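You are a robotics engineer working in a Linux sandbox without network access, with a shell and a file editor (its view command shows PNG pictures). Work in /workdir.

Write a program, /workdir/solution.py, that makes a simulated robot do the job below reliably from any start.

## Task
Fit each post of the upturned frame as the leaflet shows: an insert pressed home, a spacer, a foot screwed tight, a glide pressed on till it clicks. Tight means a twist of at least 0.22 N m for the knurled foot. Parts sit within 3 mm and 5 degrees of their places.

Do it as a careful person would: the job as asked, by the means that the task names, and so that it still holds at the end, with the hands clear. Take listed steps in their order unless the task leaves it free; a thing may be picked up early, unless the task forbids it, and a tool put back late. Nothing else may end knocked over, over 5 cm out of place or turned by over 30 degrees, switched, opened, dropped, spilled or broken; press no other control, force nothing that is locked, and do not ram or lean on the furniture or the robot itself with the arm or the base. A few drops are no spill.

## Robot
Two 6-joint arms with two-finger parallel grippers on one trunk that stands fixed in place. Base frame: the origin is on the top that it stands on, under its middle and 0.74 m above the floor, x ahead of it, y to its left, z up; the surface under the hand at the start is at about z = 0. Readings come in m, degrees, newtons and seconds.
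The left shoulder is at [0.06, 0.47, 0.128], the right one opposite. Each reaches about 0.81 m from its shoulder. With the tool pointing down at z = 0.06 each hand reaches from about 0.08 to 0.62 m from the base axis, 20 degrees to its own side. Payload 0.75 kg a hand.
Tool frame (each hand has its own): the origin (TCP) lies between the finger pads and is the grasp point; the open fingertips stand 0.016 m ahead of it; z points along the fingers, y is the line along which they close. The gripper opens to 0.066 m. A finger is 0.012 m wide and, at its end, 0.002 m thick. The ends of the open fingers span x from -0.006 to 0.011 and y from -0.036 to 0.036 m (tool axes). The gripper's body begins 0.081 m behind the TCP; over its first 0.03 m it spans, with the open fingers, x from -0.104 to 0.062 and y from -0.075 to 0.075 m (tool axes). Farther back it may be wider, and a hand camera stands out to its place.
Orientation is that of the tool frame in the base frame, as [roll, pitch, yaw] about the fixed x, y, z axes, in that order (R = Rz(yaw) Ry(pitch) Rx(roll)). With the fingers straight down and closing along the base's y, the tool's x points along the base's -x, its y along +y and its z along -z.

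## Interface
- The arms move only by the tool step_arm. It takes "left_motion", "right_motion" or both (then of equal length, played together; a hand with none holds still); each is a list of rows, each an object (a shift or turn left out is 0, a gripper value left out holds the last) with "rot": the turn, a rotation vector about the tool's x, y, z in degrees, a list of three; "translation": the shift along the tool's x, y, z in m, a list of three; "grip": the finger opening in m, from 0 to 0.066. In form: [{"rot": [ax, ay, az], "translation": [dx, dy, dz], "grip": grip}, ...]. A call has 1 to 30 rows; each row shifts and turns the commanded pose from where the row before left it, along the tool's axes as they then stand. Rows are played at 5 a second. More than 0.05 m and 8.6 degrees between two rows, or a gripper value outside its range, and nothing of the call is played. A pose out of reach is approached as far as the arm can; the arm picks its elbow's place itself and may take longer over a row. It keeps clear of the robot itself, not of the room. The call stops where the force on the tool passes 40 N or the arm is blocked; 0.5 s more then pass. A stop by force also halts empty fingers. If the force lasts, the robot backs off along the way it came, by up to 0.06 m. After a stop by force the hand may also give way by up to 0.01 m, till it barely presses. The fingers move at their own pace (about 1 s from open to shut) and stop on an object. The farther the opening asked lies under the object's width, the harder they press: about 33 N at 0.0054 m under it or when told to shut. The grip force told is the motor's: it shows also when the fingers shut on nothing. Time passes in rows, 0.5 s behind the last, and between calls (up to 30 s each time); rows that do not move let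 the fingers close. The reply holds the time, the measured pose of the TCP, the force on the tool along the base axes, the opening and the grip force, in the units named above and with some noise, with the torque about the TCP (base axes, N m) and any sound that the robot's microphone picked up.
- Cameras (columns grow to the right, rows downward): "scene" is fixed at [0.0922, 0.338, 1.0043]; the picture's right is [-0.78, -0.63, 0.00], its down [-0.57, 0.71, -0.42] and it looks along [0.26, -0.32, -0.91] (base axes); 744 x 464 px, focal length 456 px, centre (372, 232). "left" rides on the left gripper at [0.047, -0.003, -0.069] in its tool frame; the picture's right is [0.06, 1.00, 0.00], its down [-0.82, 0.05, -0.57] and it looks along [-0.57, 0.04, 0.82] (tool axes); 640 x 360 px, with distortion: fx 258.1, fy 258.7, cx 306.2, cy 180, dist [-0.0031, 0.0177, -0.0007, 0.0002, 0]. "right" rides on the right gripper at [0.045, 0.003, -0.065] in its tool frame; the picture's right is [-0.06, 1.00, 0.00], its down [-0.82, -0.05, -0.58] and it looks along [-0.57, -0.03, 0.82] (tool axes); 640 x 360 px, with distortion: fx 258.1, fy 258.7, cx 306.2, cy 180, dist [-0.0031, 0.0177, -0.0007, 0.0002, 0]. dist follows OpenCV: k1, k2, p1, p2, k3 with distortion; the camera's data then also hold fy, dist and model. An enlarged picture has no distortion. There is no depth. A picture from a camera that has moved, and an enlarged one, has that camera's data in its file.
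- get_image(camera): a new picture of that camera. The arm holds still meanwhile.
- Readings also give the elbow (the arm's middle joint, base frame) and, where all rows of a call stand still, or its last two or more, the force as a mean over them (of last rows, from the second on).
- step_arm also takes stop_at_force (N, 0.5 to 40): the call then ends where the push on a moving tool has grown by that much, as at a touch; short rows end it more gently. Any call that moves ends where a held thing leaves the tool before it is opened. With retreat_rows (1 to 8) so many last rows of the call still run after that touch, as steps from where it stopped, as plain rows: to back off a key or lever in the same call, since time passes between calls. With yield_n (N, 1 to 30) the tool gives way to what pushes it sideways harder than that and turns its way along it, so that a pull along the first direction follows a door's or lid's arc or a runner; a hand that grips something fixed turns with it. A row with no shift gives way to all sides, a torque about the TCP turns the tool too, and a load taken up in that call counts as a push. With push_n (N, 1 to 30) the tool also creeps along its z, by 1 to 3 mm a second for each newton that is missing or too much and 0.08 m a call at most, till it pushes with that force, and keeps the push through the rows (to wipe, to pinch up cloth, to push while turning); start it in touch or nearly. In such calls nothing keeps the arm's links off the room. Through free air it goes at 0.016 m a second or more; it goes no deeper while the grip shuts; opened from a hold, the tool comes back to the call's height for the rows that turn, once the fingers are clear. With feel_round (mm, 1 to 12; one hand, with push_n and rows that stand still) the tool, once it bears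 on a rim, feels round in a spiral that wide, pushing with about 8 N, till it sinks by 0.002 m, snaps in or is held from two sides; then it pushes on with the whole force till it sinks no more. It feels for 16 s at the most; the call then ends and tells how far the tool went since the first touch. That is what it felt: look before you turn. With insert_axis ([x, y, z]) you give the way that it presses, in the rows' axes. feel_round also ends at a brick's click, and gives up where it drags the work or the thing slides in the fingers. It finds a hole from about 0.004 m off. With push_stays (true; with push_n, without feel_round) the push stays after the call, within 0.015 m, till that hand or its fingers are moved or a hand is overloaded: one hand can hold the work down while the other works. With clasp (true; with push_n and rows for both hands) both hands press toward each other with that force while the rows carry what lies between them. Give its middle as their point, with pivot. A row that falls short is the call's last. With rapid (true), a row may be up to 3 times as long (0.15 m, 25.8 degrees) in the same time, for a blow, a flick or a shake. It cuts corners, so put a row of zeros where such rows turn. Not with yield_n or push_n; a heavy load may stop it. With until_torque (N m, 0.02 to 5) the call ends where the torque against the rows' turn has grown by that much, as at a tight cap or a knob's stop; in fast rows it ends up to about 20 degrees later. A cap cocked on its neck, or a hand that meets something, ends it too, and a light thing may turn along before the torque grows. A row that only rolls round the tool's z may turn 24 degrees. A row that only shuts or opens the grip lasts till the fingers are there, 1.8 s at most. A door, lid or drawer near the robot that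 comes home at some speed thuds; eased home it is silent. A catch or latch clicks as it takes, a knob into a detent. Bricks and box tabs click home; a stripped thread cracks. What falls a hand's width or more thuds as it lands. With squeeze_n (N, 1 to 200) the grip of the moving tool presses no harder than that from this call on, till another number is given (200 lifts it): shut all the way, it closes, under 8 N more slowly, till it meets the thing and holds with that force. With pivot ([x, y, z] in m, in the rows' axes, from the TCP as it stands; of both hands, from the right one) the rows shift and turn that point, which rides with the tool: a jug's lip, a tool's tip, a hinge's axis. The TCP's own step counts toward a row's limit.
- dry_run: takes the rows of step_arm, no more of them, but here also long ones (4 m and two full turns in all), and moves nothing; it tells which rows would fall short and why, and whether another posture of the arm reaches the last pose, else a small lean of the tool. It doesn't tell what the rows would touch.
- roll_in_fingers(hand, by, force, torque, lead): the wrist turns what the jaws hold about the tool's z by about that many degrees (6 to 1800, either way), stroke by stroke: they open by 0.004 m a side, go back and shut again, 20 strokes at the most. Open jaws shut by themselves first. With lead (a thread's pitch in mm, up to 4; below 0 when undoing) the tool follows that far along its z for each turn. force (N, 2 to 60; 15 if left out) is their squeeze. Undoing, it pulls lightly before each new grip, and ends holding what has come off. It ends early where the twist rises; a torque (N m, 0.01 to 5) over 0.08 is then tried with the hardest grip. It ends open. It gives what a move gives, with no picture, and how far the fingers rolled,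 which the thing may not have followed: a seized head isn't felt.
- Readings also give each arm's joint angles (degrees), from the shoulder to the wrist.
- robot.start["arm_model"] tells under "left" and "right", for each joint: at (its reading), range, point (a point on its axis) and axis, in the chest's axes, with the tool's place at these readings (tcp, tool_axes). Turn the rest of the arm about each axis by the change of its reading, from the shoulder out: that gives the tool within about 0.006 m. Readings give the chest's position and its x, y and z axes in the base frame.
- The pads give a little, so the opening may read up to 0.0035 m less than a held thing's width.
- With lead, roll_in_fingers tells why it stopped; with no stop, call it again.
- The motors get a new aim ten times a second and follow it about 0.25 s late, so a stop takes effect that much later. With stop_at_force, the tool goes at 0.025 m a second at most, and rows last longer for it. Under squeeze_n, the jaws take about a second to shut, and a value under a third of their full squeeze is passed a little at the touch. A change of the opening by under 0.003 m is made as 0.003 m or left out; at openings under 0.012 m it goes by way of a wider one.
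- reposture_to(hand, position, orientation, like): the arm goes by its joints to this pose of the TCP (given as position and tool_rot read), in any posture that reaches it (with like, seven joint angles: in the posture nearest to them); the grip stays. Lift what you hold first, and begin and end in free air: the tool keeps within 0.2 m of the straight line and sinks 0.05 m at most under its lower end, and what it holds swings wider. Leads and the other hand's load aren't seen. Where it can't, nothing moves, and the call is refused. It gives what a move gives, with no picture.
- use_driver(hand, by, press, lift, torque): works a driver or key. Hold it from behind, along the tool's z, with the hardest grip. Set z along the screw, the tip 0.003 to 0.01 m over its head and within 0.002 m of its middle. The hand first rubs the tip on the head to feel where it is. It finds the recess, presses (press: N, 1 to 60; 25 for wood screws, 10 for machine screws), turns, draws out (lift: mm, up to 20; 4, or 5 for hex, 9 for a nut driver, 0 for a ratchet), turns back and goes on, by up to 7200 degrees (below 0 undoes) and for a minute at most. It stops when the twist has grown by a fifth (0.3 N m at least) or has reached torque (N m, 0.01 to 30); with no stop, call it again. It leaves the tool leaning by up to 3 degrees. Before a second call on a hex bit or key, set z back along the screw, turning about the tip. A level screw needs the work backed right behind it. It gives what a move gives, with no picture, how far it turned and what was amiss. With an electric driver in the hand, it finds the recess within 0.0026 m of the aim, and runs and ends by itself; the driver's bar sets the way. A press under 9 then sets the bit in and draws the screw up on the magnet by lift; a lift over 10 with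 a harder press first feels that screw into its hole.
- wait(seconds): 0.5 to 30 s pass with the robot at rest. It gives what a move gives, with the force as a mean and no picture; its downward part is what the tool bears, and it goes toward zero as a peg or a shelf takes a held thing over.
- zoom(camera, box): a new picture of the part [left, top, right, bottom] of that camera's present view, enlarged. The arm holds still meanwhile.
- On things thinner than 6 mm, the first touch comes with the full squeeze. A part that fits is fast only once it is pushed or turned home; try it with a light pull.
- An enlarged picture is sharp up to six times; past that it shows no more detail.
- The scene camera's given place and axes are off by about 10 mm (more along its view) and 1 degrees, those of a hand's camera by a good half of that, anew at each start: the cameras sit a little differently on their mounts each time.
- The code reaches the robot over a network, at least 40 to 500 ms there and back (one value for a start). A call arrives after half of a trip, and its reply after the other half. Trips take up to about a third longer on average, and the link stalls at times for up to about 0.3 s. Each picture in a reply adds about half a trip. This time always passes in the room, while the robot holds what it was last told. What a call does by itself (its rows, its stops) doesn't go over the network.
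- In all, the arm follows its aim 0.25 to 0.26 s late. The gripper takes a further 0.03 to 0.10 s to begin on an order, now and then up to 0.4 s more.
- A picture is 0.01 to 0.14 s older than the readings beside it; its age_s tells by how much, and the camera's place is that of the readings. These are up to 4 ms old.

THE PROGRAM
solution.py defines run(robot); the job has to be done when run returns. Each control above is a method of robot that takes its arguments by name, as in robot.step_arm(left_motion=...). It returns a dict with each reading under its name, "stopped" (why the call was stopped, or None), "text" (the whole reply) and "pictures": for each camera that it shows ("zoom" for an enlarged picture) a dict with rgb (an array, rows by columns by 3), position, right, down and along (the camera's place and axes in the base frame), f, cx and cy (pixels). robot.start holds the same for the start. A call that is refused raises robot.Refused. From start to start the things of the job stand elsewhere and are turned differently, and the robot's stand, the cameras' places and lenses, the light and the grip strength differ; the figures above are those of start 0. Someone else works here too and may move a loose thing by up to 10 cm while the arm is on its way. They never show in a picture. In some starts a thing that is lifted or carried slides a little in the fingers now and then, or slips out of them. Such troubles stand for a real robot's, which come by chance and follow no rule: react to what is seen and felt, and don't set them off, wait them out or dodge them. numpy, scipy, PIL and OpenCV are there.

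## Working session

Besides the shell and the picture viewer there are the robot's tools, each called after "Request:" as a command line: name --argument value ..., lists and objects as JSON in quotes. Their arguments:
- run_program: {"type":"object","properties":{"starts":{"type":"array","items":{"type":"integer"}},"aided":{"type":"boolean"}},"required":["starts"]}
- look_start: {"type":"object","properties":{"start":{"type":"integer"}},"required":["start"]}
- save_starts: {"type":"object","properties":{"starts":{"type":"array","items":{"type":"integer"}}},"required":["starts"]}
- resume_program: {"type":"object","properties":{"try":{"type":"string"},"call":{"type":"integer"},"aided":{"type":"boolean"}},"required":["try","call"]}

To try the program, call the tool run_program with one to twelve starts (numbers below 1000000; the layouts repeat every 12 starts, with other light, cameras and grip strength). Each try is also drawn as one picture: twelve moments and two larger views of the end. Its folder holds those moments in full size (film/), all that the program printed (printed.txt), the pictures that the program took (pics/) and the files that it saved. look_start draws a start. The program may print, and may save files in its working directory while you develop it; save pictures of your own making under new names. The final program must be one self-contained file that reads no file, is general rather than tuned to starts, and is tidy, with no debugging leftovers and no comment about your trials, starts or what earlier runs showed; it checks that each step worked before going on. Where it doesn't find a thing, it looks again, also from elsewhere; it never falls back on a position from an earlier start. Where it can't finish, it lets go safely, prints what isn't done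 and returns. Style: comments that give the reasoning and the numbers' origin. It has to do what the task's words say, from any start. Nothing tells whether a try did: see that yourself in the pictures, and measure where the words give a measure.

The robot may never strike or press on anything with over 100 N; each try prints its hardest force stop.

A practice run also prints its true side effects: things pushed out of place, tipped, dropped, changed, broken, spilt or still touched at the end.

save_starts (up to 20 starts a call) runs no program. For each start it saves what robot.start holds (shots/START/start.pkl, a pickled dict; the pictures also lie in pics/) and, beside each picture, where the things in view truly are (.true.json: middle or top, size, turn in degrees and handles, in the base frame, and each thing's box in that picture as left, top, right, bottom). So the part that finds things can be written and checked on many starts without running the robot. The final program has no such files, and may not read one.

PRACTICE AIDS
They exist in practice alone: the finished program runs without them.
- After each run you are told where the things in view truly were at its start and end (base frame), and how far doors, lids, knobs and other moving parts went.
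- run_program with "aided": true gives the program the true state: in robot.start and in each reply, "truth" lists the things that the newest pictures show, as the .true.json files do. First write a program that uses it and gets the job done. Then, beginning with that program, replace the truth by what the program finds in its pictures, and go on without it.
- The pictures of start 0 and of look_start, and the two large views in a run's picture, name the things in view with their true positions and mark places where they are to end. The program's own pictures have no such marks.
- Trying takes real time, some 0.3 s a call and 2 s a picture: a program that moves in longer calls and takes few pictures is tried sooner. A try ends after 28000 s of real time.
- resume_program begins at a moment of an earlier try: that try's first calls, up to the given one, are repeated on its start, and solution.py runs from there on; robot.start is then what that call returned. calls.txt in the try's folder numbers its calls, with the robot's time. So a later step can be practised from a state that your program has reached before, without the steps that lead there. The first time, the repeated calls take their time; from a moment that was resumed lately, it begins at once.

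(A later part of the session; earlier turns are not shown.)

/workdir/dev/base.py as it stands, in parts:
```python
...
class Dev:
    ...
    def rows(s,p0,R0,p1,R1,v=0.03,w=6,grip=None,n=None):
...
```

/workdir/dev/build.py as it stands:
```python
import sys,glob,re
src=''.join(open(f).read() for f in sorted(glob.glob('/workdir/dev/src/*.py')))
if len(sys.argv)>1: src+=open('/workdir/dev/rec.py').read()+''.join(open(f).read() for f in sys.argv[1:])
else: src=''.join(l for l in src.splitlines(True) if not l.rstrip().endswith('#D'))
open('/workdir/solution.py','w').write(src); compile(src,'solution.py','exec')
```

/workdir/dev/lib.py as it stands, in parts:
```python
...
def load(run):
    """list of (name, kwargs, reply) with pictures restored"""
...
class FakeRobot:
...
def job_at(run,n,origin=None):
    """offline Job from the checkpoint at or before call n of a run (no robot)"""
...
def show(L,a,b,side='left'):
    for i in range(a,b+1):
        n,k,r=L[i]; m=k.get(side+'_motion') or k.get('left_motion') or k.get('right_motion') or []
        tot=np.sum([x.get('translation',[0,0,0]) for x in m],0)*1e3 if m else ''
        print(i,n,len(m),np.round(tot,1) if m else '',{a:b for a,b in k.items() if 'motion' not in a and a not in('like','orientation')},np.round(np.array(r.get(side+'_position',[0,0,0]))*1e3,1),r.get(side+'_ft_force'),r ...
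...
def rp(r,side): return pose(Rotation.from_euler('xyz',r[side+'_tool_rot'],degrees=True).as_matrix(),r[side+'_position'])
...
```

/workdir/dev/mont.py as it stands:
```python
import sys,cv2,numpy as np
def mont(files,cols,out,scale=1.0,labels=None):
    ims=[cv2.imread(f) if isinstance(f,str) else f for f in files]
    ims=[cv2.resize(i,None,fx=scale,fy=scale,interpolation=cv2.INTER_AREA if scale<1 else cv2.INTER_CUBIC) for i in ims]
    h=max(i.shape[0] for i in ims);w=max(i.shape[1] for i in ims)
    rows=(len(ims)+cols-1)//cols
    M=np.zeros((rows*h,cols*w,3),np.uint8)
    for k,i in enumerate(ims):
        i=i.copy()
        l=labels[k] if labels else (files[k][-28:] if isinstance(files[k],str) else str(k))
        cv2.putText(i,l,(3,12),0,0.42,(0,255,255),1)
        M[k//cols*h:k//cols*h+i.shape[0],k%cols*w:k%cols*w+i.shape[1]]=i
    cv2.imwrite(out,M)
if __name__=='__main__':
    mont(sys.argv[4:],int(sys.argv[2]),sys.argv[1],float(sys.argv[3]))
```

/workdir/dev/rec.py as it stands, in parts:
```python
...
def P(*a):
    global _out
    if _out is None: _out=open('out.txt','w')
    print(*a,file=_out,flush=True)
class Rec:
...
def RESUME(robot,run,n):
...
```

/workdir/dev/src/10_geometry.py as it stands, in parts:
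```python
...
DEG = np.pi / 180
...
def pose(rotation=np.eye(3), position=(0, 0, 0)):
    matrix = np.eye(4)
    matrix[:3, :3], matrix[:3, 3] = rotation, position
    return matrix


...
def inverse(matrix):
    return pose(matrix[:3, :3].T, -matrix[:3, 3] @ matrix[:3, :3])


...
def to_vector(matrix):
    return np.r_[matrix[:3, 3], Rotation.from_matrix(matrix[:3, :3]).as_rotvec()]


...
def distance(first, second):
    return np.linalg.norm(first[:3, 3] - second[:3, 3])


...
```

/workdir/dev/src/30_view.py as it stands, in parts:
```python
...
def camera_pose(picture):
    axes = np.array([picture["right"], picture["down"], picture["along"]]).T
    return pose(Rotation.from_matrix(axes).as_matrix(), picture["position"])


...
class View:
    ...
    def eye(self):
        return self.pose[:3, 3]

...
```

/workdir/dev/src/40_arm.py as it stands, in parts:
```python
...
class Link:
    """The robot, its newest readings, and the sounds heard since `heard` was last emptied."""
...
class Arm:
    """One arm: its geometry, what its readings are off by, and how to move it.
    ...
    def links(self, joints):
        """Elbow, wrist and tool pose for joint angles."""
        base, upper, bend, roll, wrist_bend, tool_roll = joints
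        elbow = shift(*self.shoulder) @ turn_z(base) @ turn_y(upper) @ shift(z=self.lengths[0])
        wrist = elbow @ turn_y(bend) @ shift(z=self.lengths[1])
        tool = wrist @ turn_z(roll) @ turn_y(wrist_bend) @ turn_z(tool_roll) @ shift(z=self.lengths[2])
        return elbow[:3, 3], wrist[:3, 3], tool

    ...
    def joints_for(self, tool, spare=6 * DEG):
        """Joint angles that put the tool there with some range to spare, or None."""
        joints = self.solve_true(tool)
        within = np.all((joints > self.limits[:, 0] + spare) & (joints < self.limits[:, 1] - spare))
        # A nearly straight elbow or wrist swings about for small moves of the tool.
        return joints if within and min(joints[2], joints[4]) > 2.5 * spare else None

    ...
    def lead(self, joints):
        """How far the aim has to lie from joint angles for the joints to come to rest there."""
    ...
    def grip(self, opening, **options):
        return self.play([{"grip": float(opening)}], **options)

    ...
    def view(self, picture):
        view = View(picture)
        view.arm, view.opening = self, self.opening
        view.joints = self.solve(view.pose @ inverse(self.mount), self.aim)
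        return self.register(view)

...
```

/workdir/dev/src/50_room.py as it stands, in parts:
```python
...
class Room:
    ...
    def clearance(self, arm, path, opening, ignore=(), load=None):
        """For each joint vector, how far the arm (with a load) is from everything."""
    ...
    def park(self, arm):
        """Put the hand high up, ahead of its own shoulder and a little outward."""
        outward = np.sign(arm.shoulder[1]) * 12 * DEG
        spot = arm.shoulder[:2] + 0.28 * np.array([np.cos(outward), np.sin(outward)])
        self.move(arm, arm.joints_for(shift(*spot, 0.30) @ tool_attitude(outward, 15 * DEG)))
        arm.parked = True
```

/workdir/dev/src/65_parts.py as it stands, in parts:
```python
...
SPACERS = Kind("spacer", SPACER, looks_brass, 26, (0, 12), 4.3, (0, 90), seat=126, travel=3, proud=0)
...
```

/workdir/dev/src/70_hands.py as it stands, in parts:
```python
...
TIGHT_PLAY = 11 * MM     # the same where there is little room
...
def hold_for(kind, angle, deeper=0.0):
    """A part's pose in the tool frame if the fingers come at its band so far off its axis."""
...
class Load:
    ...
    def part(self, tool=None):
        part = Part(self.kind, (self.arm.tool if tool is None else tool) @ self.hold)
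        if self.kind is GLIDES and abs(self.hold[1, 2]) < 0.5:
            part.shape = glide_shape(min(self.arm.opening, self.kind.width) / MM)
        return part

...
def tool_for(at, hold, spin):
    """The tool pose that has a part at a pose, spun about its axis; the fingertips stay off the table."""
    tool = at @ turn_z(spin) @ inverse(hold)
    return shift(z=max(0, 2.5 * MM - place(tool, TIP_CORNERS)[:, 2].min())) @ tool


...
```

```bash
cd /workdir/dev; cat > /tmp/w/a6.py <<'E'
exec(open('/workdir/dev/lib.py').read())
import os
for nm in ['018_start11','016_start1','018_start3','018_start7','018_start10','016_start0']:
    L=load(nm); D={'left':[],'right':[]};last=None
    for i,(n,k,r) in enumerate(L):
        if n=='get_image' and last is not None:
            s=k['camera']; D[s].append((rp(last,s),camera_pose(r['pictures'][s])))
        if 'left_position' in r: last=r
    for s in D:
        A=np.vstack([np.c_[T[:3,:3],np.eye(3)] for T,C in D[s]]); y=np.concatenate([C[:3,3]-T[:3,3] for T,C in D[s]])
        x=np.linalg.lstsq(A,y,rcond=None)[0]; res=(y-A@x).reshape(-1,3)*1e3
        print(nm,s,'mount',(x[:3]*1e3).round(2),'bias',(x[3:]*1e3).round(2),'res sd',res.std(0).round(2),'max',np.abs(res).max().round(2))
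E
python /tmp/w/a6.py
```

```text
018_start11 left mount [ 47.02  -2.8  -68.41] bias [ 0.63 -0.6   0.91] res sd [0.16 0.17 0.21] max 0.92
018_start11 right mount [ 47.05   2.8  -68.58] bias [-0.52 -0.24  0.02] res sd [0.18 0.15 0.18] max 0.51
016_start1 left mount [ 47.01  -2.77 -68.64] bias [-0.18  0.71  0.65] res sd [0.19 0.16 0.38] max 1.07
016_start1 right mount [ 47.07   2.88 -68.49] bias [ 0.5  -0.13  0.14] res sd [0.18 0.21 0.34] max 1.27
018_start3 left mount [ 47.02  -2.87 -68.61] bias [-0.94 -0.25  0.74] res sd [0.23 0.16 0.22] max 1.04
018_start3 right mount [ 47.12   2.95 -68.33] bias [0.17 0.53 0.28] res sd [0.15 0.23 0.2 ] max 0.49
018_start7 left mount [ 46.99  -2.8  -68.81] bias [ 0.69 -0.03  0.33] res sd [0.21 0.19 0.32] max 1.11
018_start7 right mount [ 47.08   2.89 -68.83] bias [ 0.   -0.39 -0.16] res sd [0.15 0.26 0.5 ] max 1.21
018_start10 left mount [ 47.07  -2.84 -68.46] bias [-0.29  0.94  0.93] res sd [0.19 0.19 0.23] max 1.27
018_start10 right mount [ 47.01   2.85 -68.4 ] bias [ 0.59 -0.03  0.22] res sd [0.16 0.19 0.24] max 0.95
016_start0 left mount [ 47.01  -2.79 -68.47] bias [-0.11  0.98  0.95] res sd [0.22 0.2  0.37] max 1.27
016_start0 right mount [ 45.01   2.69 -65.58] bias [ 0.64 -0.16  0.03] res sd [0.16 0.18 0.39] max 1.31
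```

```bash
cd /workdir
cd dev; cat > /tmp/w/a7.py <<'E'
exec(open('/workdir/dev/lib.py').read())
L=load('018_start10'); 
def ins(i): return [(t['centre'],t.get('tilt')) for t in L[i][2].get('truth') or [] if 'insert' in t['name']]
show(L,50,55)
for i in (50,54,58,84,160,300,590): print(i,ins(i))
print([ (t['name'].split()[-1],t['centre'],t['yaw']) for t in L[54][2]['truth'] if 'frame' in t['name']])
L=load('018_start3'); i=[i for i,x in enumerate(L) if 'out of reach' in x[2].get('text','')][0]; show(L,i-3,i); print(L[i][2]['text'].split('chest axes')[0][-420:]); print(L[i][2]['text'].split(']]')[-1][:600])
E
python /tmp/w/a7.py; grep -E "TROUBLE| take|choose" ../runs/018_start10/out.txt | cut -c1-130 | head -24;  grep -E "TROUBLE| take|choose" ../runs/018_start3/out.txt | cut -c1-150 | sed -n 8,13p
```

```text
50 step_arm 4 [-12.4   5.1 -37.4] {} [284.3 365.6  72.7] [-0.4, -0.3, -1.4] 0.0374   
51 step_arm 3 [-12.2   0.5 -44. ] {} [286.1 362.7 117.2] [-0.5, 0.2, -1.9] 0.0374   
52 step_arm 16 [-261.7 -128.6  -16.6] {} [400.4  46.2 219.5] [-1.6, 3.8, -2.4] 0.0368   
53 get_image 0  {'camera': 'left'} [0. 0. 0.] None None   
54 step_arm 18 [-5.8  5.5 -8.2] {} [400.4  46.3 220.3] [-1.5, 1.3, -1.3] 0.0 thud stopped in row 6 (left hand): the held thing left the tool; the comman 
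55 step_arm 1 [0. 0. 0.] {} [400.5  46.  219.8] [-0.9, 1.0, -0.6] 0.0301   
50 [([0.284, 0.368, 0.046], 0), ([0.255, 0.462, 0.015], 0), ([0.542, 0.483, 0.015], 0), ([0.145, 0.233, 0.015], 0)]
54 [([0.295, 0.221, 0.015], 0), ([0.255, 0.462, 0.015], 0), ([0.542, 0.483, 0.015], 0), ([0.145, 0.233, 0.015], 0)]
58 [([0.295, 0.221, 0.015], 0), ([0.255, 0.462, 0.015], 0), ([0.542, 0.483, 0.015], 0), ([0.145, 0.233, 0.015], 0)]
84 [([0.295, 0.221, 0.015], 0), ([0.259, 0.29, 0.126], 35), ([0.542, 0.483, 0.015], 0), ([0.145, 0.233, 0.015], 0)]
160 [([0.295, 0.221, 0.015], 0), ([0.259, 0.29, 0.126], 35), ([0.26, 0.04, 0.115], 0), ([0.41, 0.29, 0.115], 0)]
300 [([0.295, 0.221, 0.015], 0), ([0.259, 0.29, 0.126], 35), ([0.26, 0.04, 0.115], 0)]
590 [([0.131, 0.117, 0.097], 17), ([0.259, 0.29, 0.126], 35), ([0.26, 0.04, 0.115], 0), ([0.41, 0.29, 0.115], 0)]
[('frame', [0.335, 0.165, 0.06], -90.0)]
151 step_arm 30 [  90.3 -110.1  206.7] {} [167.3 355.3  76.2] [2.4, -1.3, -0.3] 0.0372   
152 step_arm 2 [-5.6 -4.3  7.8] {} [158.  358.6  73.6] [2.0, -1.5, -0.3] 0.0372   
153 get_image 0  {'camera': 'left'} [0. 0. 0.] None None   
154 step_arm 4 [ 5.6  0.7 51.1] {} [149.9 358.6  61.4] [-0.2, -0.7, 0.9] 0.0372   
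y 0.009 m and 0.0 degrees)
right_position: [0.344, -0.5225, 0.3015]
right_tool_rot: [177.3, 16.1, 167.7]
right_ft_force: [0.4, 0.0, 0.9]
right_torque: [0.0, 0.0, 0.0]
right_grip_width: 0.0659
right_finger_force: 0.1
right_joint angles: [-12.3, -22.4, 0.0, 99.9, 2.7, 86.5, -0.2]
right_elbow: [0.0018, -0.457, 0.4279]
left joints allow a turn about the tool's z of: [10.0, -40.0]
chest position: [0.0001, 0.0003, 0.1279]


 choose [[22, 11, 11, 11], [22, 11, 11, 11], [22, 17, 17, 16], [21, 11, 11, 10]] [10, 10, 13, 10]
 take 46 insert left [282. 374.  24.] 10 9 18 1.76 [ 0.1 -0.2 -0.6] 0.7
TROUBLE 54 the insert has slipped out of the fingers
 choose [[11, 11, 11], [11, 11, 11], [57, 57, 56], [11, 11, 10]] [10, 10, 53, 10]
 take 60 insert left [250. 467.  24.] 0 1 18 1.79 [ 0.5 -0.3 -0.8] 0.2
TROUBLE 84 the insert is not on its post
 choose [[11, 11], [11, 11], [57, 57], [11, 11]] [10, 10, 53, 10]
 take 89 insert left [537. 490.  24.] 0 1 18 1.78 [-0.2  0.6 -1.9] 0.1
 choose [[11], [57], [11]] [10, 53, 10]
 take 118 insert left [142. 237.  25.] 0 1 18 1.78 [-0.1 -1.4  0.1] 0.3
TROUBLE 174 no insert was found
TROUBLE 209 no insert was found
TROUBLE 241 no insert was found
 choose [[41], [81]] [10, 53]
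TROUBLE 262 the insert is no longer where it was
 choose [[1000], [1000]] [10, 53]
TROUBLE 266 no hand can get at a insert
TROUBLE 303 no insert was found
TROUBLE 338 no insert was found
TROUBLE 377 no insert was found
TROUBLE 419 no insert was found
 choose [[81], [121]] [10, 53]
 take 442 insert left [293. 227.  25.] 20 64 18 1.12 [ 0.5 -0.3 -1.2] 0.6
TROUBLE 453 the left hand met something 7 mm too early
 take 126 insert left [402. 431.  24.] 0 0 18 1.76 [-0.7  0.3 -0. ] 0.2
 choose [[50, 21, 13, 8], [50, 21, 13, 8], [51, 21, 13, 8], [50, 21, 13, 8]] [8, 8, 8, 8]
 take 153 spacer left [131. 357.   6.] 40 33 11 1.9 [-0.6 -0.4 -2.1] 0.1
TROUBLE 154 the left hand was sent where it cannot go
 choose [[90, 21, 13, 8], [90, 21, 13, 8], [91, 21, 13, 8], [90, 21, 13, 8]] [8, 8, 8, 8]
 take 160 spacer left [130. 357.   4.] 40 74 11 1.89 [0.  0.2 0. ] 0.1
```

```bash
cd /workdir/dev; cat > /tmp/w/a8.py <<'E'
exec(open('/workdir/dev/lib.py').read())
import re
L=load('018_start3'); I=[i for i,x in enumerate(L) if 'out of reach' in x[2].get('text','')]
seen=set()
for i in I:
    r=L[i][2]; t=[l for l in r['text'].split('\n') if 'out of reach' in l][0]
    key=tuple(np.round(np.array(r['left_joint angles'])/8))
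    if key not in seen: print(i,t[:230],r['left_position'],r['left_tool_rot'],r['left_joint angles'],[l for l in r['text'].split('\n') if 'left joints allow' in l])
    seen.add(key)
print(L[0][2]['arm_model']['left']['range'])
for run in sorted(glob.glob('/workdir/runs/01[68]_*')):
    nm=run.split('/')[-1]; L=load(nm); g=None
    for i,(n,k,r) in enumerate(L):
        if 'squeeze_n' in k: g=i
        if 'left the tool' in (r.get('stopped') or '') or 'thud' in str(r.get('heard')):
            s='left' if 'left_motion' in k else 'right'
            print(nm,i,'grip at',g,'dt',round(r['time']-L[g][2]['time'],1),L[g][2][s+'_position'],r[s+'_position'],r.get('heard'))
E
python /tmp/w/a8.py; grep -n "dry_run" e14.py | head -5; grep -h TROUBLE ../runs/018_start7/out.txt ../runs/016_start[0146]/out.txt | cut -c1-100
```

```text
154 left hand out of reach, approached as far as the arm can: row 2 (row 2: the arm would meet the robot's body; short by 0.009 m and 0.0 degrees) [0.1499, 0.3586, 0.0614] [-180.0, 39.7, 0.2] [27.1, -4.4, 0.0, 140.6, 17.2, 80.6, -161.3] ["left joints allow a turn about the tool's z of: [10.0, -40.0]"]
161 left hand out of reach, approached as far as the arm can: row 2 (row 2: the arm would meet the robot's body; short by 0.004 m and 0.0 degrees) [0.1512, 0.3598, 0.0583] [-179.0, 39.5, 1.3] [27.0, -3.7, 0.0, 140.6, 16.8, 79.9, -160.7] ["left joints allow a turn about the tool's z of: [10.0, 0.0]"]
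[[-175.0, 175.0], [-104.0, 70.0], [0.0, 0.0], [2.0, 178.0], [-175.0, 175.0], [-105.0, 126.0], [-175.0, 175.0]]
016_start0 240 grip at 238 dt 1.8 [0.3165, 0.3873, 0.019] [0.3176, 0.3871, 0.0375] None
016_start0 818 grip at 807 dt 20.6 [0.1665, 0.0709, 0.0208] [0.2611, 0.2568, 0.175] thud
016_start1 157 grip at 154 dt 5.6 [0.2493, 0.4271, 0.0366] [0.3922, 0.3189, 0.1673] thud
016_start1 246 grip at 231 dt 48.2 [0.5873, 0.3962, 0.0171] [0.3487, 0.207, 0.1543] thud
016_start2 57 grip at 54 dt 7.8 [0.2386, 0.1819, 0.0357] [0.4829, -0.0533, 0.2022] None
016_start2 614 grip at 611 dt 6.6 [0.1302, -0.2139, 0.0199] [0.1756, -0.0495, 0.1836] thud
016_start6 363 grip at 361 dt 3.5 [0.1397, 0.0156, 0.0395] [0.1488, -0.0, 0.1123] None
018_start10 54 grip at 49 dt 9.6 [0.2844, 0.3656, 0.0413] [0.4004, 0.0463, 0.2203] thud
018_start11 228 grip at 227 dt 1.7 [0.3381, -0.0381, 0.148] [0.3386, -0.0383, 0.1638] None
19:                try: t=robot.dry_run(**{arm.side+'_motion':rows})['text']
TROUBLE 82 the fingers closed to 0 mm, not on the insert
TROUBLE 111 the insert is no longer where it was
TROUBLE 118 the insert lies differently now
TROUBLE 145 no hand can get at a insert
TROUBLE 190 the insert does not snap in
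TROUBLE 242 the spacer has slipped out of the fingers
TROUBLE 821 the glide is not on its post
TROUBLE 157 the left arm was stopped on its way: stopped in row 8 (left hand): the held thing left t
TROUBLE 248 the spacer is not on its post
TROUBLE 365 the foot has slipped out of the fingers
```

```bash
cd /workdir/dev; cat e14.py; head -c 1500 ../runs/017_start3/out.txt; python - <<'E'
import cv2
im=cv2.imread('/workdir/shots/3/pics/000_scene.png'); print(im.shape); cv2.imwrite('/tmp/w/a.png',cv2.resize(im[150:464,0:500],None,fx=2,fy=2,interpolation=cv2.INTER_CUBIC))
E
```

```text
def run(robot):
    robot=Rec(robot)
    try:
        job=Job(robot); room=job.room; rng=np.random.default_rng(int(time.time()*1e3)%100000); out=[]
        for arm in job.arms: room.park(arm)
        for arm in job.arms:
            n=0
            while n<300:
                r,a=rng.uniform(.07,.26),rng.uniform(-100,100)*DEG
                spot=arm.shoulder[:2]+r*np.array([np.cos(a),np.sin(a)])
                if n%4==0: spot=np.array([rng.uniform(.02,.2),rng.uniform(-.2,.2)])
                tool=shift(*spot,rng.choice([.02,.03,.07,.15]))@tool_attitude(rng.uniform(-np.pi,np.pi),rng.choice([0,0,10,20,30,40,50,-20])*DEG)
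                q=arm.joints_for(tool)
                if q is None or room.clearance(arm,[q],.044,room.unexplored)[0]<-.015: continue
                n+=1; up=q-np.array([0,20,15,0,0,0])*DEG
                path=np.vstack([np.linspace(arm.aim,up,11)[1:],np.linspace(up,q,19)[1:]]); last=arm.links(arm.aim)[2]; rows=[]
                for j in path:
                    T=arm.links(j)[2]; st=to_vector(inverse(last)@T); rows.append({"translation":st[:3].tolist(),"rot":(st[3:]/DEG).tolist()}); last=T
                try: t=robot.dry_run(**{arm.side+'_motion':rows})['text']
                except robot.Refused as e: t='REFUSED '+str(e)
                out.append((arm.side,path,t))
        pickle.dump(out,open('dry.pkl','wb'))
    except Exception: P(traceback.format_exc())
    P('end',robot.n,time.time()-robot.t0,time.process_time())
end 604 133.8568196296692 3.27739978
(464, 744, 3)
```

View /tmp/w/a.png

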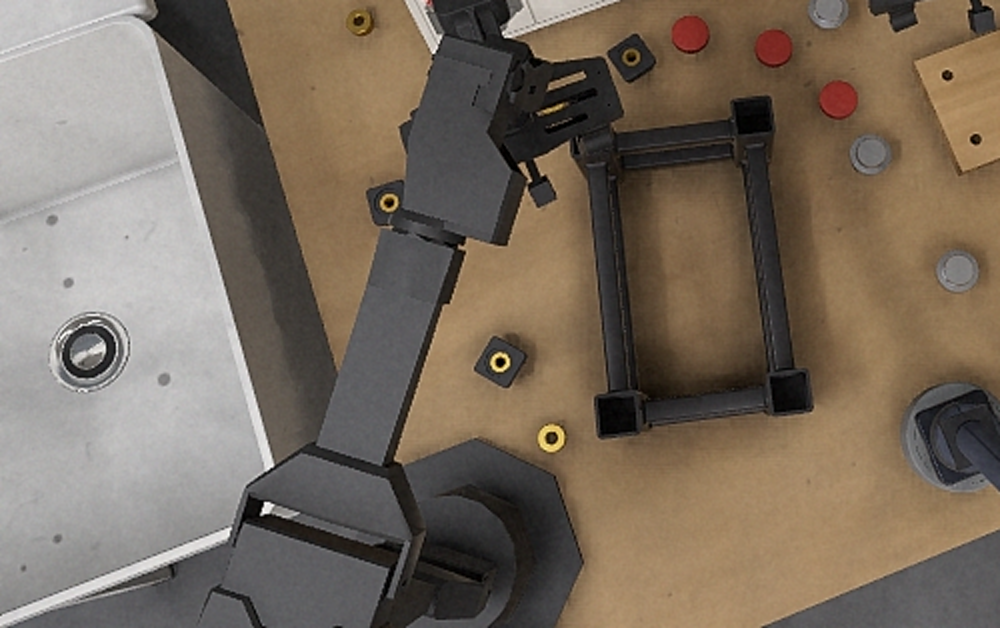

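```bash
cd /workdir/dev; cat > e15.py <<'E'
def run(robot):
    robot=Rec(robot)
    try:
        job=RESUME(robot,'018_start3',N0); room=job.room; out=[]
        for arm in job.arms: room.park(arm)
        arm=job.arms[0]; part=min((p for p in room.loose if p.kind is SPACERS),key=lambda p:np.linalg.norm(p.middle-arm.shoulder)); P(part.middle)
        arm.grip(SPACERS.width+TIGHT_PLAY); rob=room.robot
        for ang in np.arange(-50,51,10)*DEG:
            for spin in np.arange(0,360,7.5)*DEG:
                tool=tool_for(part.pose,hold_for(SPACERS,ang),spin); q=arm.joints_for(tool,3*DEG)
                if q is None: continue
                room.robot=rob; g1=room.clearance(arm,[q],arm.opening,[part])[0]
                room.robot=[]; g0=room.clearance(arm,[q],arm.opening,[part])[0]
                if g0<-.012: continue
                up=q-np.array([0,20,15,0,0,0])*DEG
                path=np.vstack([np.linspace(arm.aim,up,19)[1:],np.linspace(up,q+arm.lead(q),10)[1:]]); last=arm.links(arm.aim)[2]; rows=[]
                for j in path:
                    T=arm.links(j)[2]; st=to_vector(inverse(last)@T); rows.append({"translation":st[:3].tolist(),"rot":(st[3:]/DEG).tolist()}); last=T
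                try: t=robot.dry_run(**{arm.side+'_motion':rows})['text']
                except robot.Refused as e: t='REFUSED '+str(e)
                out.append((ang,spin,q,g0,g1,t))
        pickle.dump(out,open('dry.pkl','wb'))
    except Exception: P(traceback.format_exc())
    P('end',robot.n,time.time()-robot.t0,time.process_time())
E
n=$(grep -B3 " take 153" ../runs/018_start3/out.txt | grep CK | awk '{print $2}'); echo $n; sed -i "s/N0/$n/" e15.py; python build.py e15.py
```

```text
149
```

Request:
resume_program --try "018_start3" --call 149 --aided true

```text
start 3: the program ran to its end; ended at 432 s after 132 calls; force stops 0; side effects: none; picture: runs/019_start3/film.png
truly, at the start (base frame, m): upturned stool frame middle [0.232, 0.18, 0.06], turned 166.0 degrees; brass spacer middle [0.605, 0.41, 0.006], turned -21.0 degrees; brass spacer middle [0.451, 0.252, 0.006], turned 116.0 degrees; brass spacer middle [0.329, 0.422, 0.006], turned 106.0 degrees; brass spacer middle [0.136, 0.358, 0.006], turned -126.0 degrees; push-in insert middle [0.47, 0.366, 0.015], turned 10.0 degrees; knurled foot middle [0.281, -0.027, 0.02], turned 1.0 degrees; rubber glide middle [0.426, 0.018, 0.006], turned 177.0 degrees; push-in insert middle [0.462, 0.16, 0.015], turned -166.0 degrees; knurled foot middle [0.437, -0.045, 0.02], turned -24.0 degrees; rubber glide middle [0.35, -0.023, 0.006], turned 17.0 degrees; push-in insert middle [0.219, 0.379, 0.015], turned 40.0 degrees; knurled foot middle [0.143, -0.061, 0.02], turned 45.0 degrees; rubber glide middle [0.471, 0.094, 0.006], turned -175.0 degrees; push-in insert middle [0.405, 0.433, 0.015], turned -93.0 degrees; knurled foot middle [0.455, -0.136, 0.02], turned 20.0 degrees
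truly, at the end (base frame, m): upturned stool frame middle [0.232, 0.18, 0.06], turned 166.0 degrees; brass spacer middle [0.605, 0.41, 0.006], turned -21.0 degrees; brass spacer middle [0.451, 0.252, 0.006], turned 116.0 degrees; brass spacer middle [0.329, 0.422, 0.006], turned 106.0 degrees; brass spacer middle [0.136, 0.358, 0.006], turned -126.0 degrees; push-in insert middle [0.128, 0.283, 0.115], turned -104.0 degrees; knurled foot middle [0.281, -0.027, 0.02], turned 1.0 degrees; rubber glide middle [0.426, 0.018, 0.006], turned 177.0 degrees; push-in insert middle [0.336, 0.078, 0.115], turned -104.0 degrees; knurled foot middle [0.437, -0.045, 0.02], turned -24.0 degrees; rubber glide middle [0.35, -0.023, 0.006], turned 17.0 degrees; push-in insert middle [0.093, 0.137, 0.115], turned 76.0 degrees; knurled foot middle [0.143, -0.061, 0.02], turned 45.0 degrees; rubber glide middle [0.471, 0.094, 0.006], turned -175.0 degrees; push-in insert middle [0.371, 0.224, 0.115], turned -104.0 degrees; knurled foot middle [0.455, -0.136, 0.02], turned 20.0 degrees
```

```bash
cd /workdir/dev; cat ../runs/019_start3/out.txt | head; python - <<'E'
import pickle,numpy as np,re
out=pickle.load(open('/workdir/runs/019_start3/dry.pkl','rb')); print(len(out))
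for ang,spin,q,g0,g1,t in out:
    ok='short' not in t or 'no row' in t
    m=re.findall(r'row (\d+): ([^;]*); short by ([\d.]+)',t)
    if g0>-.004: print(round(ang*57.3),round(spin*57.3),np.round(q*57.3).astype(int),round(g0*1e3),round(g1*1e3),'OK' if not m else (m[0][0],m[-1][1][-22:],m[-1][2]))
print(out[0][-1][:400])
E
```

```text
[0.1307 0.3573 0.0063]
end 281 46.420902967453 3.383531337
127
-30 0 [-32   6 137 -17  63 -22] 3 0 ('27', " meet the robot's body", '0.019')
-30 8 [-29   4 139 -19  62 -24] 11 -4 ('26', " meet the robot's body", '0.008')
-30 15 [-26   3 140 -21  61 -27] 11 -8 ('26', " meet the robot's body", '0.014')
-30 23 [-23   1 142 -23  60 -30] 11 -11 ('26', " meet the robot's body", '0.019')
-30 30 [-20  -1 144 -26  59 -32] 11 -12 ('25', " meet the robot's body", '0.005')
-30 38 [-17  -3 146 -28  58 -35] 11 -17 ('25', " meet the robot's body", '0.01')
-30 45 [-14  -6 148 -30  57 -38] 4 -21 ('25', " meet the robot's body", '0.015')
-30 53 [-11  -8 151 -32  56 -41] -3 -26 ('25', " meet the robot's body", '0.016')
-20 8 [-35  -4 142 -15  57 -33] 1 -7 ('26', " meet the robot's body", '0.013')
-20 15 [-33  -5 144 -17  56 -37] 10 -9 ('26', " meet the robot's body", '0.017')
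-20 23 [-31  -7 145 -19  55 -41] 18 -9 ('26', " meet the robot's body", '0.019')
-20 30 [-29  -9 146 -20  54 -46] 12 -12 ('26', " meet the robot's body", '0.019')
-20 38 [-27 -11 148 -22  53 -50] 5 -16 ('25', " meet the robot's body", '0.005')
-20 45 [-26 -13 150 -23  52 -55] 0 -17 ('25', " meet the robot's body", '0.009')
-20 53 [-25 -16 151 -24  51 -61] -3 -21 ('25', " meet the robot's body", '0.017')
-10 23 [-42 -14 147 -11  50 -58] 0 -10 ('26', " meet the robot's body", '0.017')
-10 30 [-42 -15 148 -12  50 -64] 5 -12 ('26', " meet the robot's body", '0.017')
-10 38 [-41 -16 149 -12  49 -71] 3 -13 ('26', " meet the robot's body", '0.02')
-10 45 [-41 -18 150 -13  48 -78] 0 -15 ('25', " meet the robot's body", '0.006')
-10 53 [-41 -19 151 -13  48 -85] -3 -18 ('25', " meet the robot's body", '0.012')
-10 68 [ -42  -22  152  -12   46 -101] -3 -19 ('25', " meet the robot's body", '0.015')
-10 75 [ -43  -24  153  -11   46 -110] 0 -19 ('25', " meet the robot's body", '0.014')
-10 83 [ -44  -25  154  -10   45 -120] 1 -23 ('25', " meet the robot's body", '0.011')
0 38 [-57 -18 149   1  48 -95] -3 -12 ('26', " meet the robot's body", '0.019')
0 45 [ -57  -18  149    1   48 -103] 2 -14 ('26', " meet the robot's body", '0.02')
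0 53 [ -57  -18  149    1   48 -110] -4 -15 ('25', " meet the robot's body", '0.005')
0 225 [-60 -17 149   1  48  74] -4 -12 ('26', " meet the robot's body", '0.02')
10 210 [-45 -16 148 -12  50 113] 0 -12 ('26', " meet the robot's body", '0.016')
10 218 [-44 -17 149 -12  49 106] 3 -12 ('26', " meet the robot's body", '0.022')
10 225 [-44 -18 150 -13  48  99] -4 -15 ('25', " meet the robot's body", '0.006')
10 315 [-63 -27 154   5  42 -22] 3 -22 ('26', " meet the robot's body", '0.01')
10 323 [-65 -26 154   8  43 -33] -1 -18 ('26', " meet the robot's body", '0.017')
20 195 [-35  -7 144 -18  56 141] 2 -8 ('26', " meet the robot's body", '0.021')
20 203 [-33  -9 146 -19  55 137] 10 -10 ('26', " meet the robot's body", '0.021')
20 210 [-31 -10 147 -21  54 132] 8 -12 ('26', " meet the robot's body", '0.022')
20 218 [-30 -12 148 -22  53 127] 3 -14 ('25', " meet the robot's body", '0.003')
20 225 [-29 -15 150 -24  52 122] -1 -16 ('25', " meet the robot's body", '0.01')
20 300 [-57 -39 160  -1  38   4] -2 -38 ('26', " meet the robot's body", '0.015')
20 308 [-64 -39 160   7  38 -17] 2 -37 ('26', " meet the robot's body", '0.018')
20 315 [-72 -37 160  15  40 -37] 6 -34 ('25', " meet the robot's body", '0.005')
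20 323 [-78 -35 159  20  41 -54] 9 -28 ('25', " meet the robot's body", '0.01')
20 330 [-82 -32 158  24  43 -69] 5 -21 ('25', " meet the robot's body", '0.013')
20 338 [-86 -29 157  26  45 -81] -1 -21 ('25', " meet the robot's body", '0.015')
30 180 [-33   4 138 -17  64 157] 3 -4 ('26', " meet the robot's body", '0.007')
30 188 [-30   2 139 -19  63 154] 11 -6 ('26', " meet the robot's body", '0.013')
30 195 [-27   1 141 -22  62 152] 18 -7 ('26', " meet the robot's body", '0.018')
30 203 [-24  -1 143 -24  61 149] 19 -10 ('25', " meet the robot's body", '0.005')
30 210 [-21  -3 145 -26  60 146] 17 -12 ('25', " meet the robot's body", '0.007')
30 218 [-19  -5 147 -28  58 143] 9 -15 ('25', " meet the robot's body", '0.011')
30 225 [-16  -7 149 -30  57 139] 1 -22 ('25', " meet the robot's body", '0.014')
40 8 [-115   -2  151   39   61 -151] -3 -33 ('24', " meet the robot's body", '0.014')
40 180 [-29  12 134 -19  70 163] 3 0 ('27', " meet the robot's body", '0.015')
40 188 [-25  11 136 -21  69 161] 8 -4 ('26', " meet the robot's body", '0.005')
40 195 [-22  10 138 -24  68 159] 8 -7 ('26', " meet the robot's body", '0.012')
40 203 [-18   8 140 -26  66 157] 8 -9 ('26', " meet the robot's body", '0.02')
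40 210 [-14   6 142 -29  65 156] 8 -13 ('25', " meet the robot's body", '0.009')
40 218 [-10   4 145 -31  64 154] 8 -15 ('25', " meet the robot's body", '0.015')
40 225 [ -7   2 147 -34  62 152] 8 -22 ('24', " meet the robot's body", '0.003')
40 233 [ -3  -1 150 -36  61 151] -1 -29 ('24', " meet the robot's body", '0.009')
left hand would fall short: row 27 (row 27: the arm would meet the robot's body; short by 0.019 m and 4.0 degrees; no clear posture reaches the last pose from here; it does with the tool turned by [19.0, 21.0, -10.0] degrees about the base axes)
```

```bash
cd /workdir/dev; cat > /tmp/w/a9.py <<'E'
exec(open('/workdir/dev/lib.py').read())
import re
job=job_at('018_start3',149); arm=job.arms[0]; room=job.room
L=load('018_start3'); job.link.readings=L[154][2]; arm.aim=np.zeros(6); print('boundary',arm.joints/DEG, arm.limits[2]/DEG)
out=pickle.load(open('/workdir/runs/019_start3/dry.pkl','rb')); B=[]
for ang,spin,q,g0,g1,t in out:
    m=re.findall(r'row (\d+): ([^;]*); short by ([\d.]+)',t)
    if not m: print('OK',np.round(q/DEG)); continue
    up=q-np.array([0,20,15,0,0,0])*DEG; path=np.linspace(up,q+arm.lead(q),10); k=int(m[0][0])-18
    step=distance(arm.links(path[k])[2],arm.links(path[k-1])[2]); j=path[k]+(path[k-1]-path[k])*float(m[0][2])/step
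    T=arm.links(j)[2]; B.append(np.r_[j/DEG,np.linalg.norm(T[:2,3]-arm.shoulder[:2])*1e3,T[2,3]*1e3])
B=np.array(B); print(B[np.argsort(B[:,2])][::9].round())
old=pickle.load(open('/workdir/runs/017_start3/dry.pkl','rb')); A=[]
for side,path,t in old:
    m=re.findall(r'row (\d+): ([^;]*); short by ([\d.]+)',t)
    A.append((path[-1][2]/DEG,path[-1][4]/DEG,not m))
A=np.array(A)
for lo in range(115,165,5):
    s=(A[:,0]>lo)&(A[:,0]<=lo+5); print(lo,s.sum(),A[s,2].sum())
E
python /tmp/w/a9.py
```

```text
boundary [-27.1024   6.8678 129.3366 -17.274   80.6463 161.2325] [ -9.208 166.792]
OK [-58. -16. 148.   1.  47.   1.]
[[ -30.   21.  128.  -17.   78.  168.  141.   24.]
 [ -22.    6.  135.  -24.   68.  159.  158.   36.]
 [ -26.   -1.  137.  -21.   61.  -27.  164.   36.]
 [ -35.   -8.  139.  -15.   57.  -33.  165.   39.]
 [ -31.  -12.  141.  -19.   55.  -41.  167.   44.]
 [ -31.  -15.  143.  -21.   55.  132.  166.   49.]
 [ -45.  -19.  144.  -11.   51.  119.  165.   48.]
 [ -57.  -23.  145.    1.   48. -118.  169.   53.]
 [ -57.  -23.  146.    1.   48. -125.  166.   50.]
 [  -9.  -20.  147.  -34.   55.  -45.  174.   59.]
 [ -27.  -26.  147.  -26.   50.  109.  173.   62.]
 [ -67.  -30.  150.   10.   43.  -44.  169.   54.]
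 [ -60.  -30.  152.    3.   42.  -10.  158.   43.]
 [  -9.  -40.  154.  -39.   51.  105.  172.   78.]]
115 37 37.0
120 50 50.0
125 71 70.0
130 85 81.0
135 88 67.0
140 59 25.0
145 37 13.0
150 15 7.0
155 5 3.0
160 0 0.0
```

```bash
cd /workdir/dev
cat > /tmp/w/a10.py <<'E'
exec(open('/workdir/dev/lib.py').read())
for nm,i,kind in [('018_start10',54,'insert'),('016_start0',818,'glide'),('016_start1',157,'insert'),('016_start1',246,'spacer'),('016_start2',57,'insert'),('016_start2',614,''),('016_start6',363,'foot')]:
    L=load(nm); s='left' if 'left_motion' in L[i][1] else 'right'; prev=None; print(nm,[(t['centre'][:2],t['yaw']) for t in L[i][2].get('truth') or L[i-1][2]['truth'] if 'frame' in t['name']])
    for j in range(i-3,i+3):
        r=L[j][2]; cur={(t['name'].split()[-1],tuple(t['centre']),t.get('tilt')) for t in r.get('truth') or []}
        if prev is not None and s+'_position' in r: print('  ',j,r[s+'_position'],r[s+'_grip_width'],r.get('heard') or '',[c for c in cur-prev if kind in c[0]][:2])
        prev=cur
E
python /tmp/w/a10.py
```

```text
018_start10 [([0.335, 0.165], -90.0)]
   52 [0.4004, 0.0462, 0.2195] 0.0368  [('insert', (0.404, 0.044, 0.187), 6)]
   54 [0.4004, 0.0463, 0.2203] 0.0 thud [('insert', (0.295, 0.221, 0.015), 0)]
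   55 [0.4005, 0.046, 0.2198] 0.0301  []
   56 [0.3996, 0.0475, 0.2615] 0.0301  []
016_start0 [([0.341, 0.133], -89.0)]
   816 [0.2608, 0.2569, 0.1772] 0.0386  [('glide', (0.257, 0.256, 0.165), 8)]
   817 [0.2609, 0.2568, 0.1771] 0.0386  []
   818 [0.2611, 0.2568, 0.175] 0.0565 thud [('glide', (0.063, 0.348, 0.016), 24)]
   819 [0.261, 0.2568, 0.1938] 0.0565  [('glide', (0.048, 0.348, 0.006), 0)]
   820 [0.2509, 0.2455, 0.2358] 0.0565  []
016_start1 [([0.231, 0.169], 52.0)]
   155 [0.2493, 0.4271, 0.0686] 0.0372  [('insert', (0.24, 0.425, 0.046), 0)]
   156 [0.287, 0.4299, 0.1013] 0.0372  [('insert', (0.278, 0.428, 0.079), 0)]
   157 [0.3922, 0.3189, 0.1673] 0.0 thud [('insert', (0.357, 0.333, 0.018), 79)]
   158 [0.3921, 0.3189, 0.1673] 0.03  []
   159 [0.3908, 0.3194, 0.2039] 0.03  []
016_start1 [([0.23, 0.17], 52.0)]
   244 [0.3616, 0.2174, 0.145] 0.0243  []
   245 [0.3522, 0.2089, 0.1398] 0.0449  [('spacer', (0.365, 0.222, 0.132), 0)]
   246 [0.3487, 0.207, 0.1543] 0.0442 thud [('spacer', (0.483, 0.213, 0.013), 144)]
   247 [0.343, 0.1967, 0.1959] 0.0442  [('spacer', (0.516, 0.179, 0.006), 180)]
016_start2 [([0.411, 0.098], 87.0)]
   55 [0.2394, 0.181, 0.058] 0.0371  [('insert', (0.242, 0.179, 0.037), 1)]
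   56 [0.2291, 0.1616, 0.1031] 0.0368  [('insert', (0.232, 0.16, 0.073), 1)]
   57 [0.4829, -0.0533, 0.2022] 0.0  [('insert', (0.457, -0.106, 0.018), 79)]
   58 [0.4836, -0.0528, 0.2024] 0.0301  []
   59 [0.4837, -0.0533, 0.2373] 0.0301  []
016_start2 [([0.413, 0.099], 89.0)]
   612 [0.1302, -0.214, 0.0485] 0.0402  [('foot', (0.127, -0.218, 0.049), 180)]
   613 [0.1341, -0.1978, 0.0902] 0.0402  [('foot', (0.131, -0.202, 0.091), 180)]
   614 [0.1756, -0.0495, 0.1836] 0.0 thud [('foot', (0.149, -0.059, 0.021), 176)]
   615 [0.1755, -0.0492, 0.184] 0.0301  []
   616 [0.175, -0.0507, 0.2204] 0.0301  []
016_start6 [([0.323, 0.224], -90.0)]
   361 [0.1397, 0.0156, 0.0395] 0.0403  [('foot', (0.141, 0.018, 0.02), 0)]
   362 [0.139, 0.0164, 0.0629] 0.0403  [('foot', (0.14, 0.019, 0.044), 1)]
   363 [0.1488, -0.0, 0.1123] 0.0  [('foot', (0.19, -0.043, 0.02), 180)]
   364 [0.1488, -0.0, 0.1123] 0.0  []
   365 [0.2512, 0.0809, 0.2349] 0.0  []
```

```bash
cd /workdir/dev; cat > /tmp/w/a11.py <<'E'
exec(open('/workdir/dev/lib.py').read())
for run in sorted(glob.glob('/workdir/runs/01[68]_*')):
    nm=run.split('/')[-1]; L=load(nm); st=pickle.load(open(run+'/state.pkl','rb')); link=Link(FakeRobot(L)); arms={s:Arm(link,s) for s in('left','right')}
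    for a,e in zip(arms.values(),st['errors']): a.errors=e
    cnt=0
    for i,(n,k,r) in enumerate(L):
        if 'squeeze_n' not in k or 'refused' in r: continue
        s='left' if 'left_motion' in k else 'right'; a=arms[s]; seq=[]; kind=None
        for j in range(i,min(i+12,len(L))):
            n2,k2,r2=L[j]
            if j>i and any('grip' in x for x in k2.get(s+'_motion',[])): break
            if s+'_position' not in r2: continue
            link.readings=r2; T=a.tool; c=[t for t in r2.get('truth') or [] if 'frame' not in t['name'] and (kind is None or kind in t['name'])]
            if not c: continue
            t=min(c,key=lambda t:np.linalg.norm(np.array(t['centre'])-T[:3,3])); kind=t['name'].split()[-1]
            seq.append((j,r2['time']-r['time'],(np.array(t['centre'])-T[:3,3])*1e3,t.get('tilt'),r2[s+'_grip_width']*1e3,r2[s+'_finger_force']))
            if r2[s+'_grip_width']<.01: break
        if len(seq)<4: continue
        cnt+=1; z=np.array([x[2][2] for x in seq]); 
        if np.abs(z-z[0]).max()>3.2 and z[0]>-40: print(nm,i,kind,' | '.join(f"{x[1]:.0f}s {x[2][2]-z[0]:.0f} t{x[3]} w{x[4]:.1f}" for x in seq[:7]))
    print(nm,'carries',cnt)
E
python /tmp/w/a11.py | cut -c1-210
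```

```text
016_start0 125 insert 0s 0 t0 w37.1 | 2s -0 t0 w37.1 | 3s -1 t0 w37.1 | 5s -1 t0 w37.1 | 7s -0 t1 w37.1 | 11s -1 t2 w37.1 | 15s -5 t1 w37.1
016_start0 830 insert 0s 0 t0 w36.8 | 1s -10 t0 w36.8 | 2s -62 t0 w36.8 | 7s -223 t0 w36.8 | 9s -172 t0 w37.1 | 13s -161 t0 w38.6 | 16s -157 t0 w38.6
016_start0 910 glide 0s 0 t0 w36.8 | 1s -0 t1 w36.8 | 2s 0 t1 w36.8 | 9s 0 t11 w36.8 | 11s 1 t1 w36.8 | 14s 1 t1 w37.7 | 18s 1 t2 w38.6
016_start0 carries 21
016_start1 154 insert 0s 0 t0 w37.2 | 2s -1 t0 w37.2 | 3s -1 t0 w37.2 | 6s -31 t0 w0.0
016_start1 169 insert 0s 0 t79 w37.2 | 2s -1 t79 w37.2 | 3s -1 t81 w37.2 | 10s 3 t55 w37.2 | 16s 18 t77 w37.2 | 19s 21 t91 w37.2 | 20s 21 t91 w37.2
016_start1 182 insert 0s 0 t91 w37.4 | 2s -0 t91 w37.4 | 3s -0 t91 w37.4 | 10s -0 t91 w37.4 | 15s -0 t91 w37.4 | 22s -20 t4 w37.4 | 24s -20 t4 w37.4
016_start1 321 spacer 0s 0 t180 w24.3 | 1s -0 t179 w24.3 | 2s -1 t179 w24.3 | 7s -3 t179 w24.3 | 10s -3 t179 w24.3 | 13s -4 t179 w24.3 | 17s -4 t179 w24.3
016_start1 621 foot 0s 0 t1 w40.4 | 2s -0 t2 w40.4 | 3s -0 t1 w40.4 | 9s -3 t2 w40.4 | 11s -3 t0 w40.4 | 15s -3 t0 w40.4 | 19s -3 t1 w40.4
016_start1 713 glide 0s 0 t0 w37.4 | 1s 0 t1 w37.4 | 2s 0 t0 w37.4 | 8s 3 t2 w37.4 | 10s 3 t2 w37.9 | 15s 3 t0 w38.5 | 20s 3 t0 w38.5
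016_start1 756 glide 0s 0 t0 w36.6 | 1s -11 t0 w36.7 | 2s -62 t0 w36.7 | 6s -53 t0 w36.7 | 8s -19 t0 w37.2 | 13s -5 t0 w38.2 | 18s -7 t0 w38.2
016_start1 carries 24
016_start2 54 insert 0s 0 t0 w37.1 | 2s -0 t1 w37.1 | 3s -9 t1 w36.8 | 8s -167 t79 w0.0
016_start2 148 insert 0s 0 t79 w37.1 | 2s -1 t78 w37.1 | 3s -0 t79 w37.1 | 10s -14 t16 w37.1 | 12s -15 t2 w37.1 | 15s -16 t1 w37.1 | 19s -16 t1 w37.1
016_start2 611 foot 0s 0 t180 w40.2 | 2s 0 t180 w40.2 | 3s 1 t180 w40.2 | 7s -49 t0 w0.0
016_start2 630 foot 0s 0 t180 w40.3 | 2s -0 t179 w40.3 | 3s 1 t178 w40.3 | 10s 6 t93 w40.3 | 12s 6 t88 w40.3 | 13s 7 t88 w40.3 | 18s 7 t88 w40.3
016_start2 carries 16
016_start3 carries 7
016_start4 104 insert 0s 0 t0 w37.3 | 1s -0 t0 w37.3 | 3s 0 t0 w37.3 | 8s -6 t3 w36.8 | 11s -6 t1 w36.8 | 14s -6 t0 w36.8 | 18s -7 t1 w36.8
016_start4 617 glide 0s 0 t0 w37.3 | 1s -8 t0 w37.3 | 2s -52 t0 w37.3 | 6s -220 t0 w37.3 | 8s -172 t0 w37.4 | 12s -163 t0 w38.5 | 16s -163 t0 w38.5
016_start4 carries 20
016_start6 558 foot 0s 0 t180 w40.3 | 2s -0 t179 w40.3 | 3s -0 t178 w40.3 | 11s 3 t94 w40.0 | 12s 3 t88 w40.0 | 13s 3 t88 w40.0 | 18s 3 t88 w40.0
016_start6 570 foot 0s 0 t88 w40.5 | 1s -0 t88 w40.5 | 3s -0 t88 w40.5 | 10s 0 t88 w40.5 | 23s -16 t0 w40.5 | 26s -16 t0 w40.5 | 30s -16 t0 w40.5
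016_start6 698 glide 0s 0 t0 w36.8 | 1s 0 t1 w36.8 | 3s 1 t1 w36.8 | 8s -3 t1 w36.8 | 10s -3 t0 w37.5 | 15s -3 t0 w38.0 | 20s -3 t2 w38.2
016_start6 carries 22
018_start10 49 insert 0s 0 t0 w37.4 | 1s -0 t0 w37.4 | 3s -1 t1 w37.4 | 7s -7 t6 w36.8 | 10s -179 t0 w0.0
018_start10 446 insert 0s 0 t0 w37.4 | 1s -0 t0 w37.4 | 3s -0 t0 w37.4 | 10s -1 t5 w37.4 | 11s -1 t1 w37.4 | 13s 3 t9 w37.8 | 17s 14 t48 w37.4
018_start10 472 insert 0s 0 t79 w37.4 | 1s -0 t79 w37.4 | 3s -1 t76 w37.4 | 10s 24 t89 w37.4 | 11s 24 t92 w37.4 | 12s 24 t92 w37.4 | 17s 24 t92 w37.4
018_start10 485 insert 0s 0 t93 w37.4 | 1s -0 t93 w37.4 | 3s -0 t93 w37.4 | 10s -0 t93 w37.4 | 14s -0 t93 w37.4 | 22s -23 t1 w37.4 | 24s -23 t0 w37.4
018_start10 530 insert 0s 0 t0 w37.1 | 1s -1 t1 w37.1 | 3s -0 t1 w37.1 | 7s 0 t1 w37.1 | 10s 3 t8 w37.4 | 13s 9 t20 w37.8 | 15s 8 t19 w37.8
018_start10 555 insert 0s 0 t0 w37.4 | 1s -1 t1 w37.4 | 3s -1 t0 w37.4 | 6s 0 t1 w37.4 | 8s 1 t7 w37.4 | 11s 10 t28 w37.1 | 13s 10 t27 w37.1
018_start10 581 insert 0s 0 t0 w37.4 | 1s -1 t1 w37.4 | 3s -0 t0 w37.4 | 5s 0 t0 w37.4 | 7s 3 t7 w37.8 | 11s 7 t18 w37.4 | 12s 7 t17 w37.4
018_start10 carries 11
018_start11 96 insert 0s 0 t0 w37.2 | 1s -1 t1 w37.2 | 3s -1 t1 w37.2 | 8s -6 t2 w37.2 | 10s -5 t1 w37.2 | 13s -6 t2 w37.2 | 18s -6 t2 w37.2
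018_start11 169 insert 0s 0 t0 w37.2 | 2s -1 t0 w37.2 | 3s -1 t0 w37.2 | 8s -4 t5 w37.2 | 10s -4 t2 w37.2 | 11s -5 t1 w37.2 | 16s -4 t2 w37.2
018_start11 carries 12
018_start2 458 foot 0s 0 t90 w40.3 | 1s -0 t90 w40.3 | 3s -0 t90 w40.3 | 10s -0 t90 w40.3 | 16s -18 t0 w40.3 | 20s -18 t0 w40.3 | 24s -18 t0 w40.3
018_start2 carries 15
018_start3 carries 4
018_start7 661 glide 0s 0 t0 w36.6 | 2s 0 t1 w36.6 | 3s 1 t1 w36.6 | 7s 1 t1 w36.6 | 10s -163 t0 w37.4 | 14s -159 t0 w38.1 | 19s -162 t0 w38.1
018_start7 carries 20
018_start8 carries 3
```

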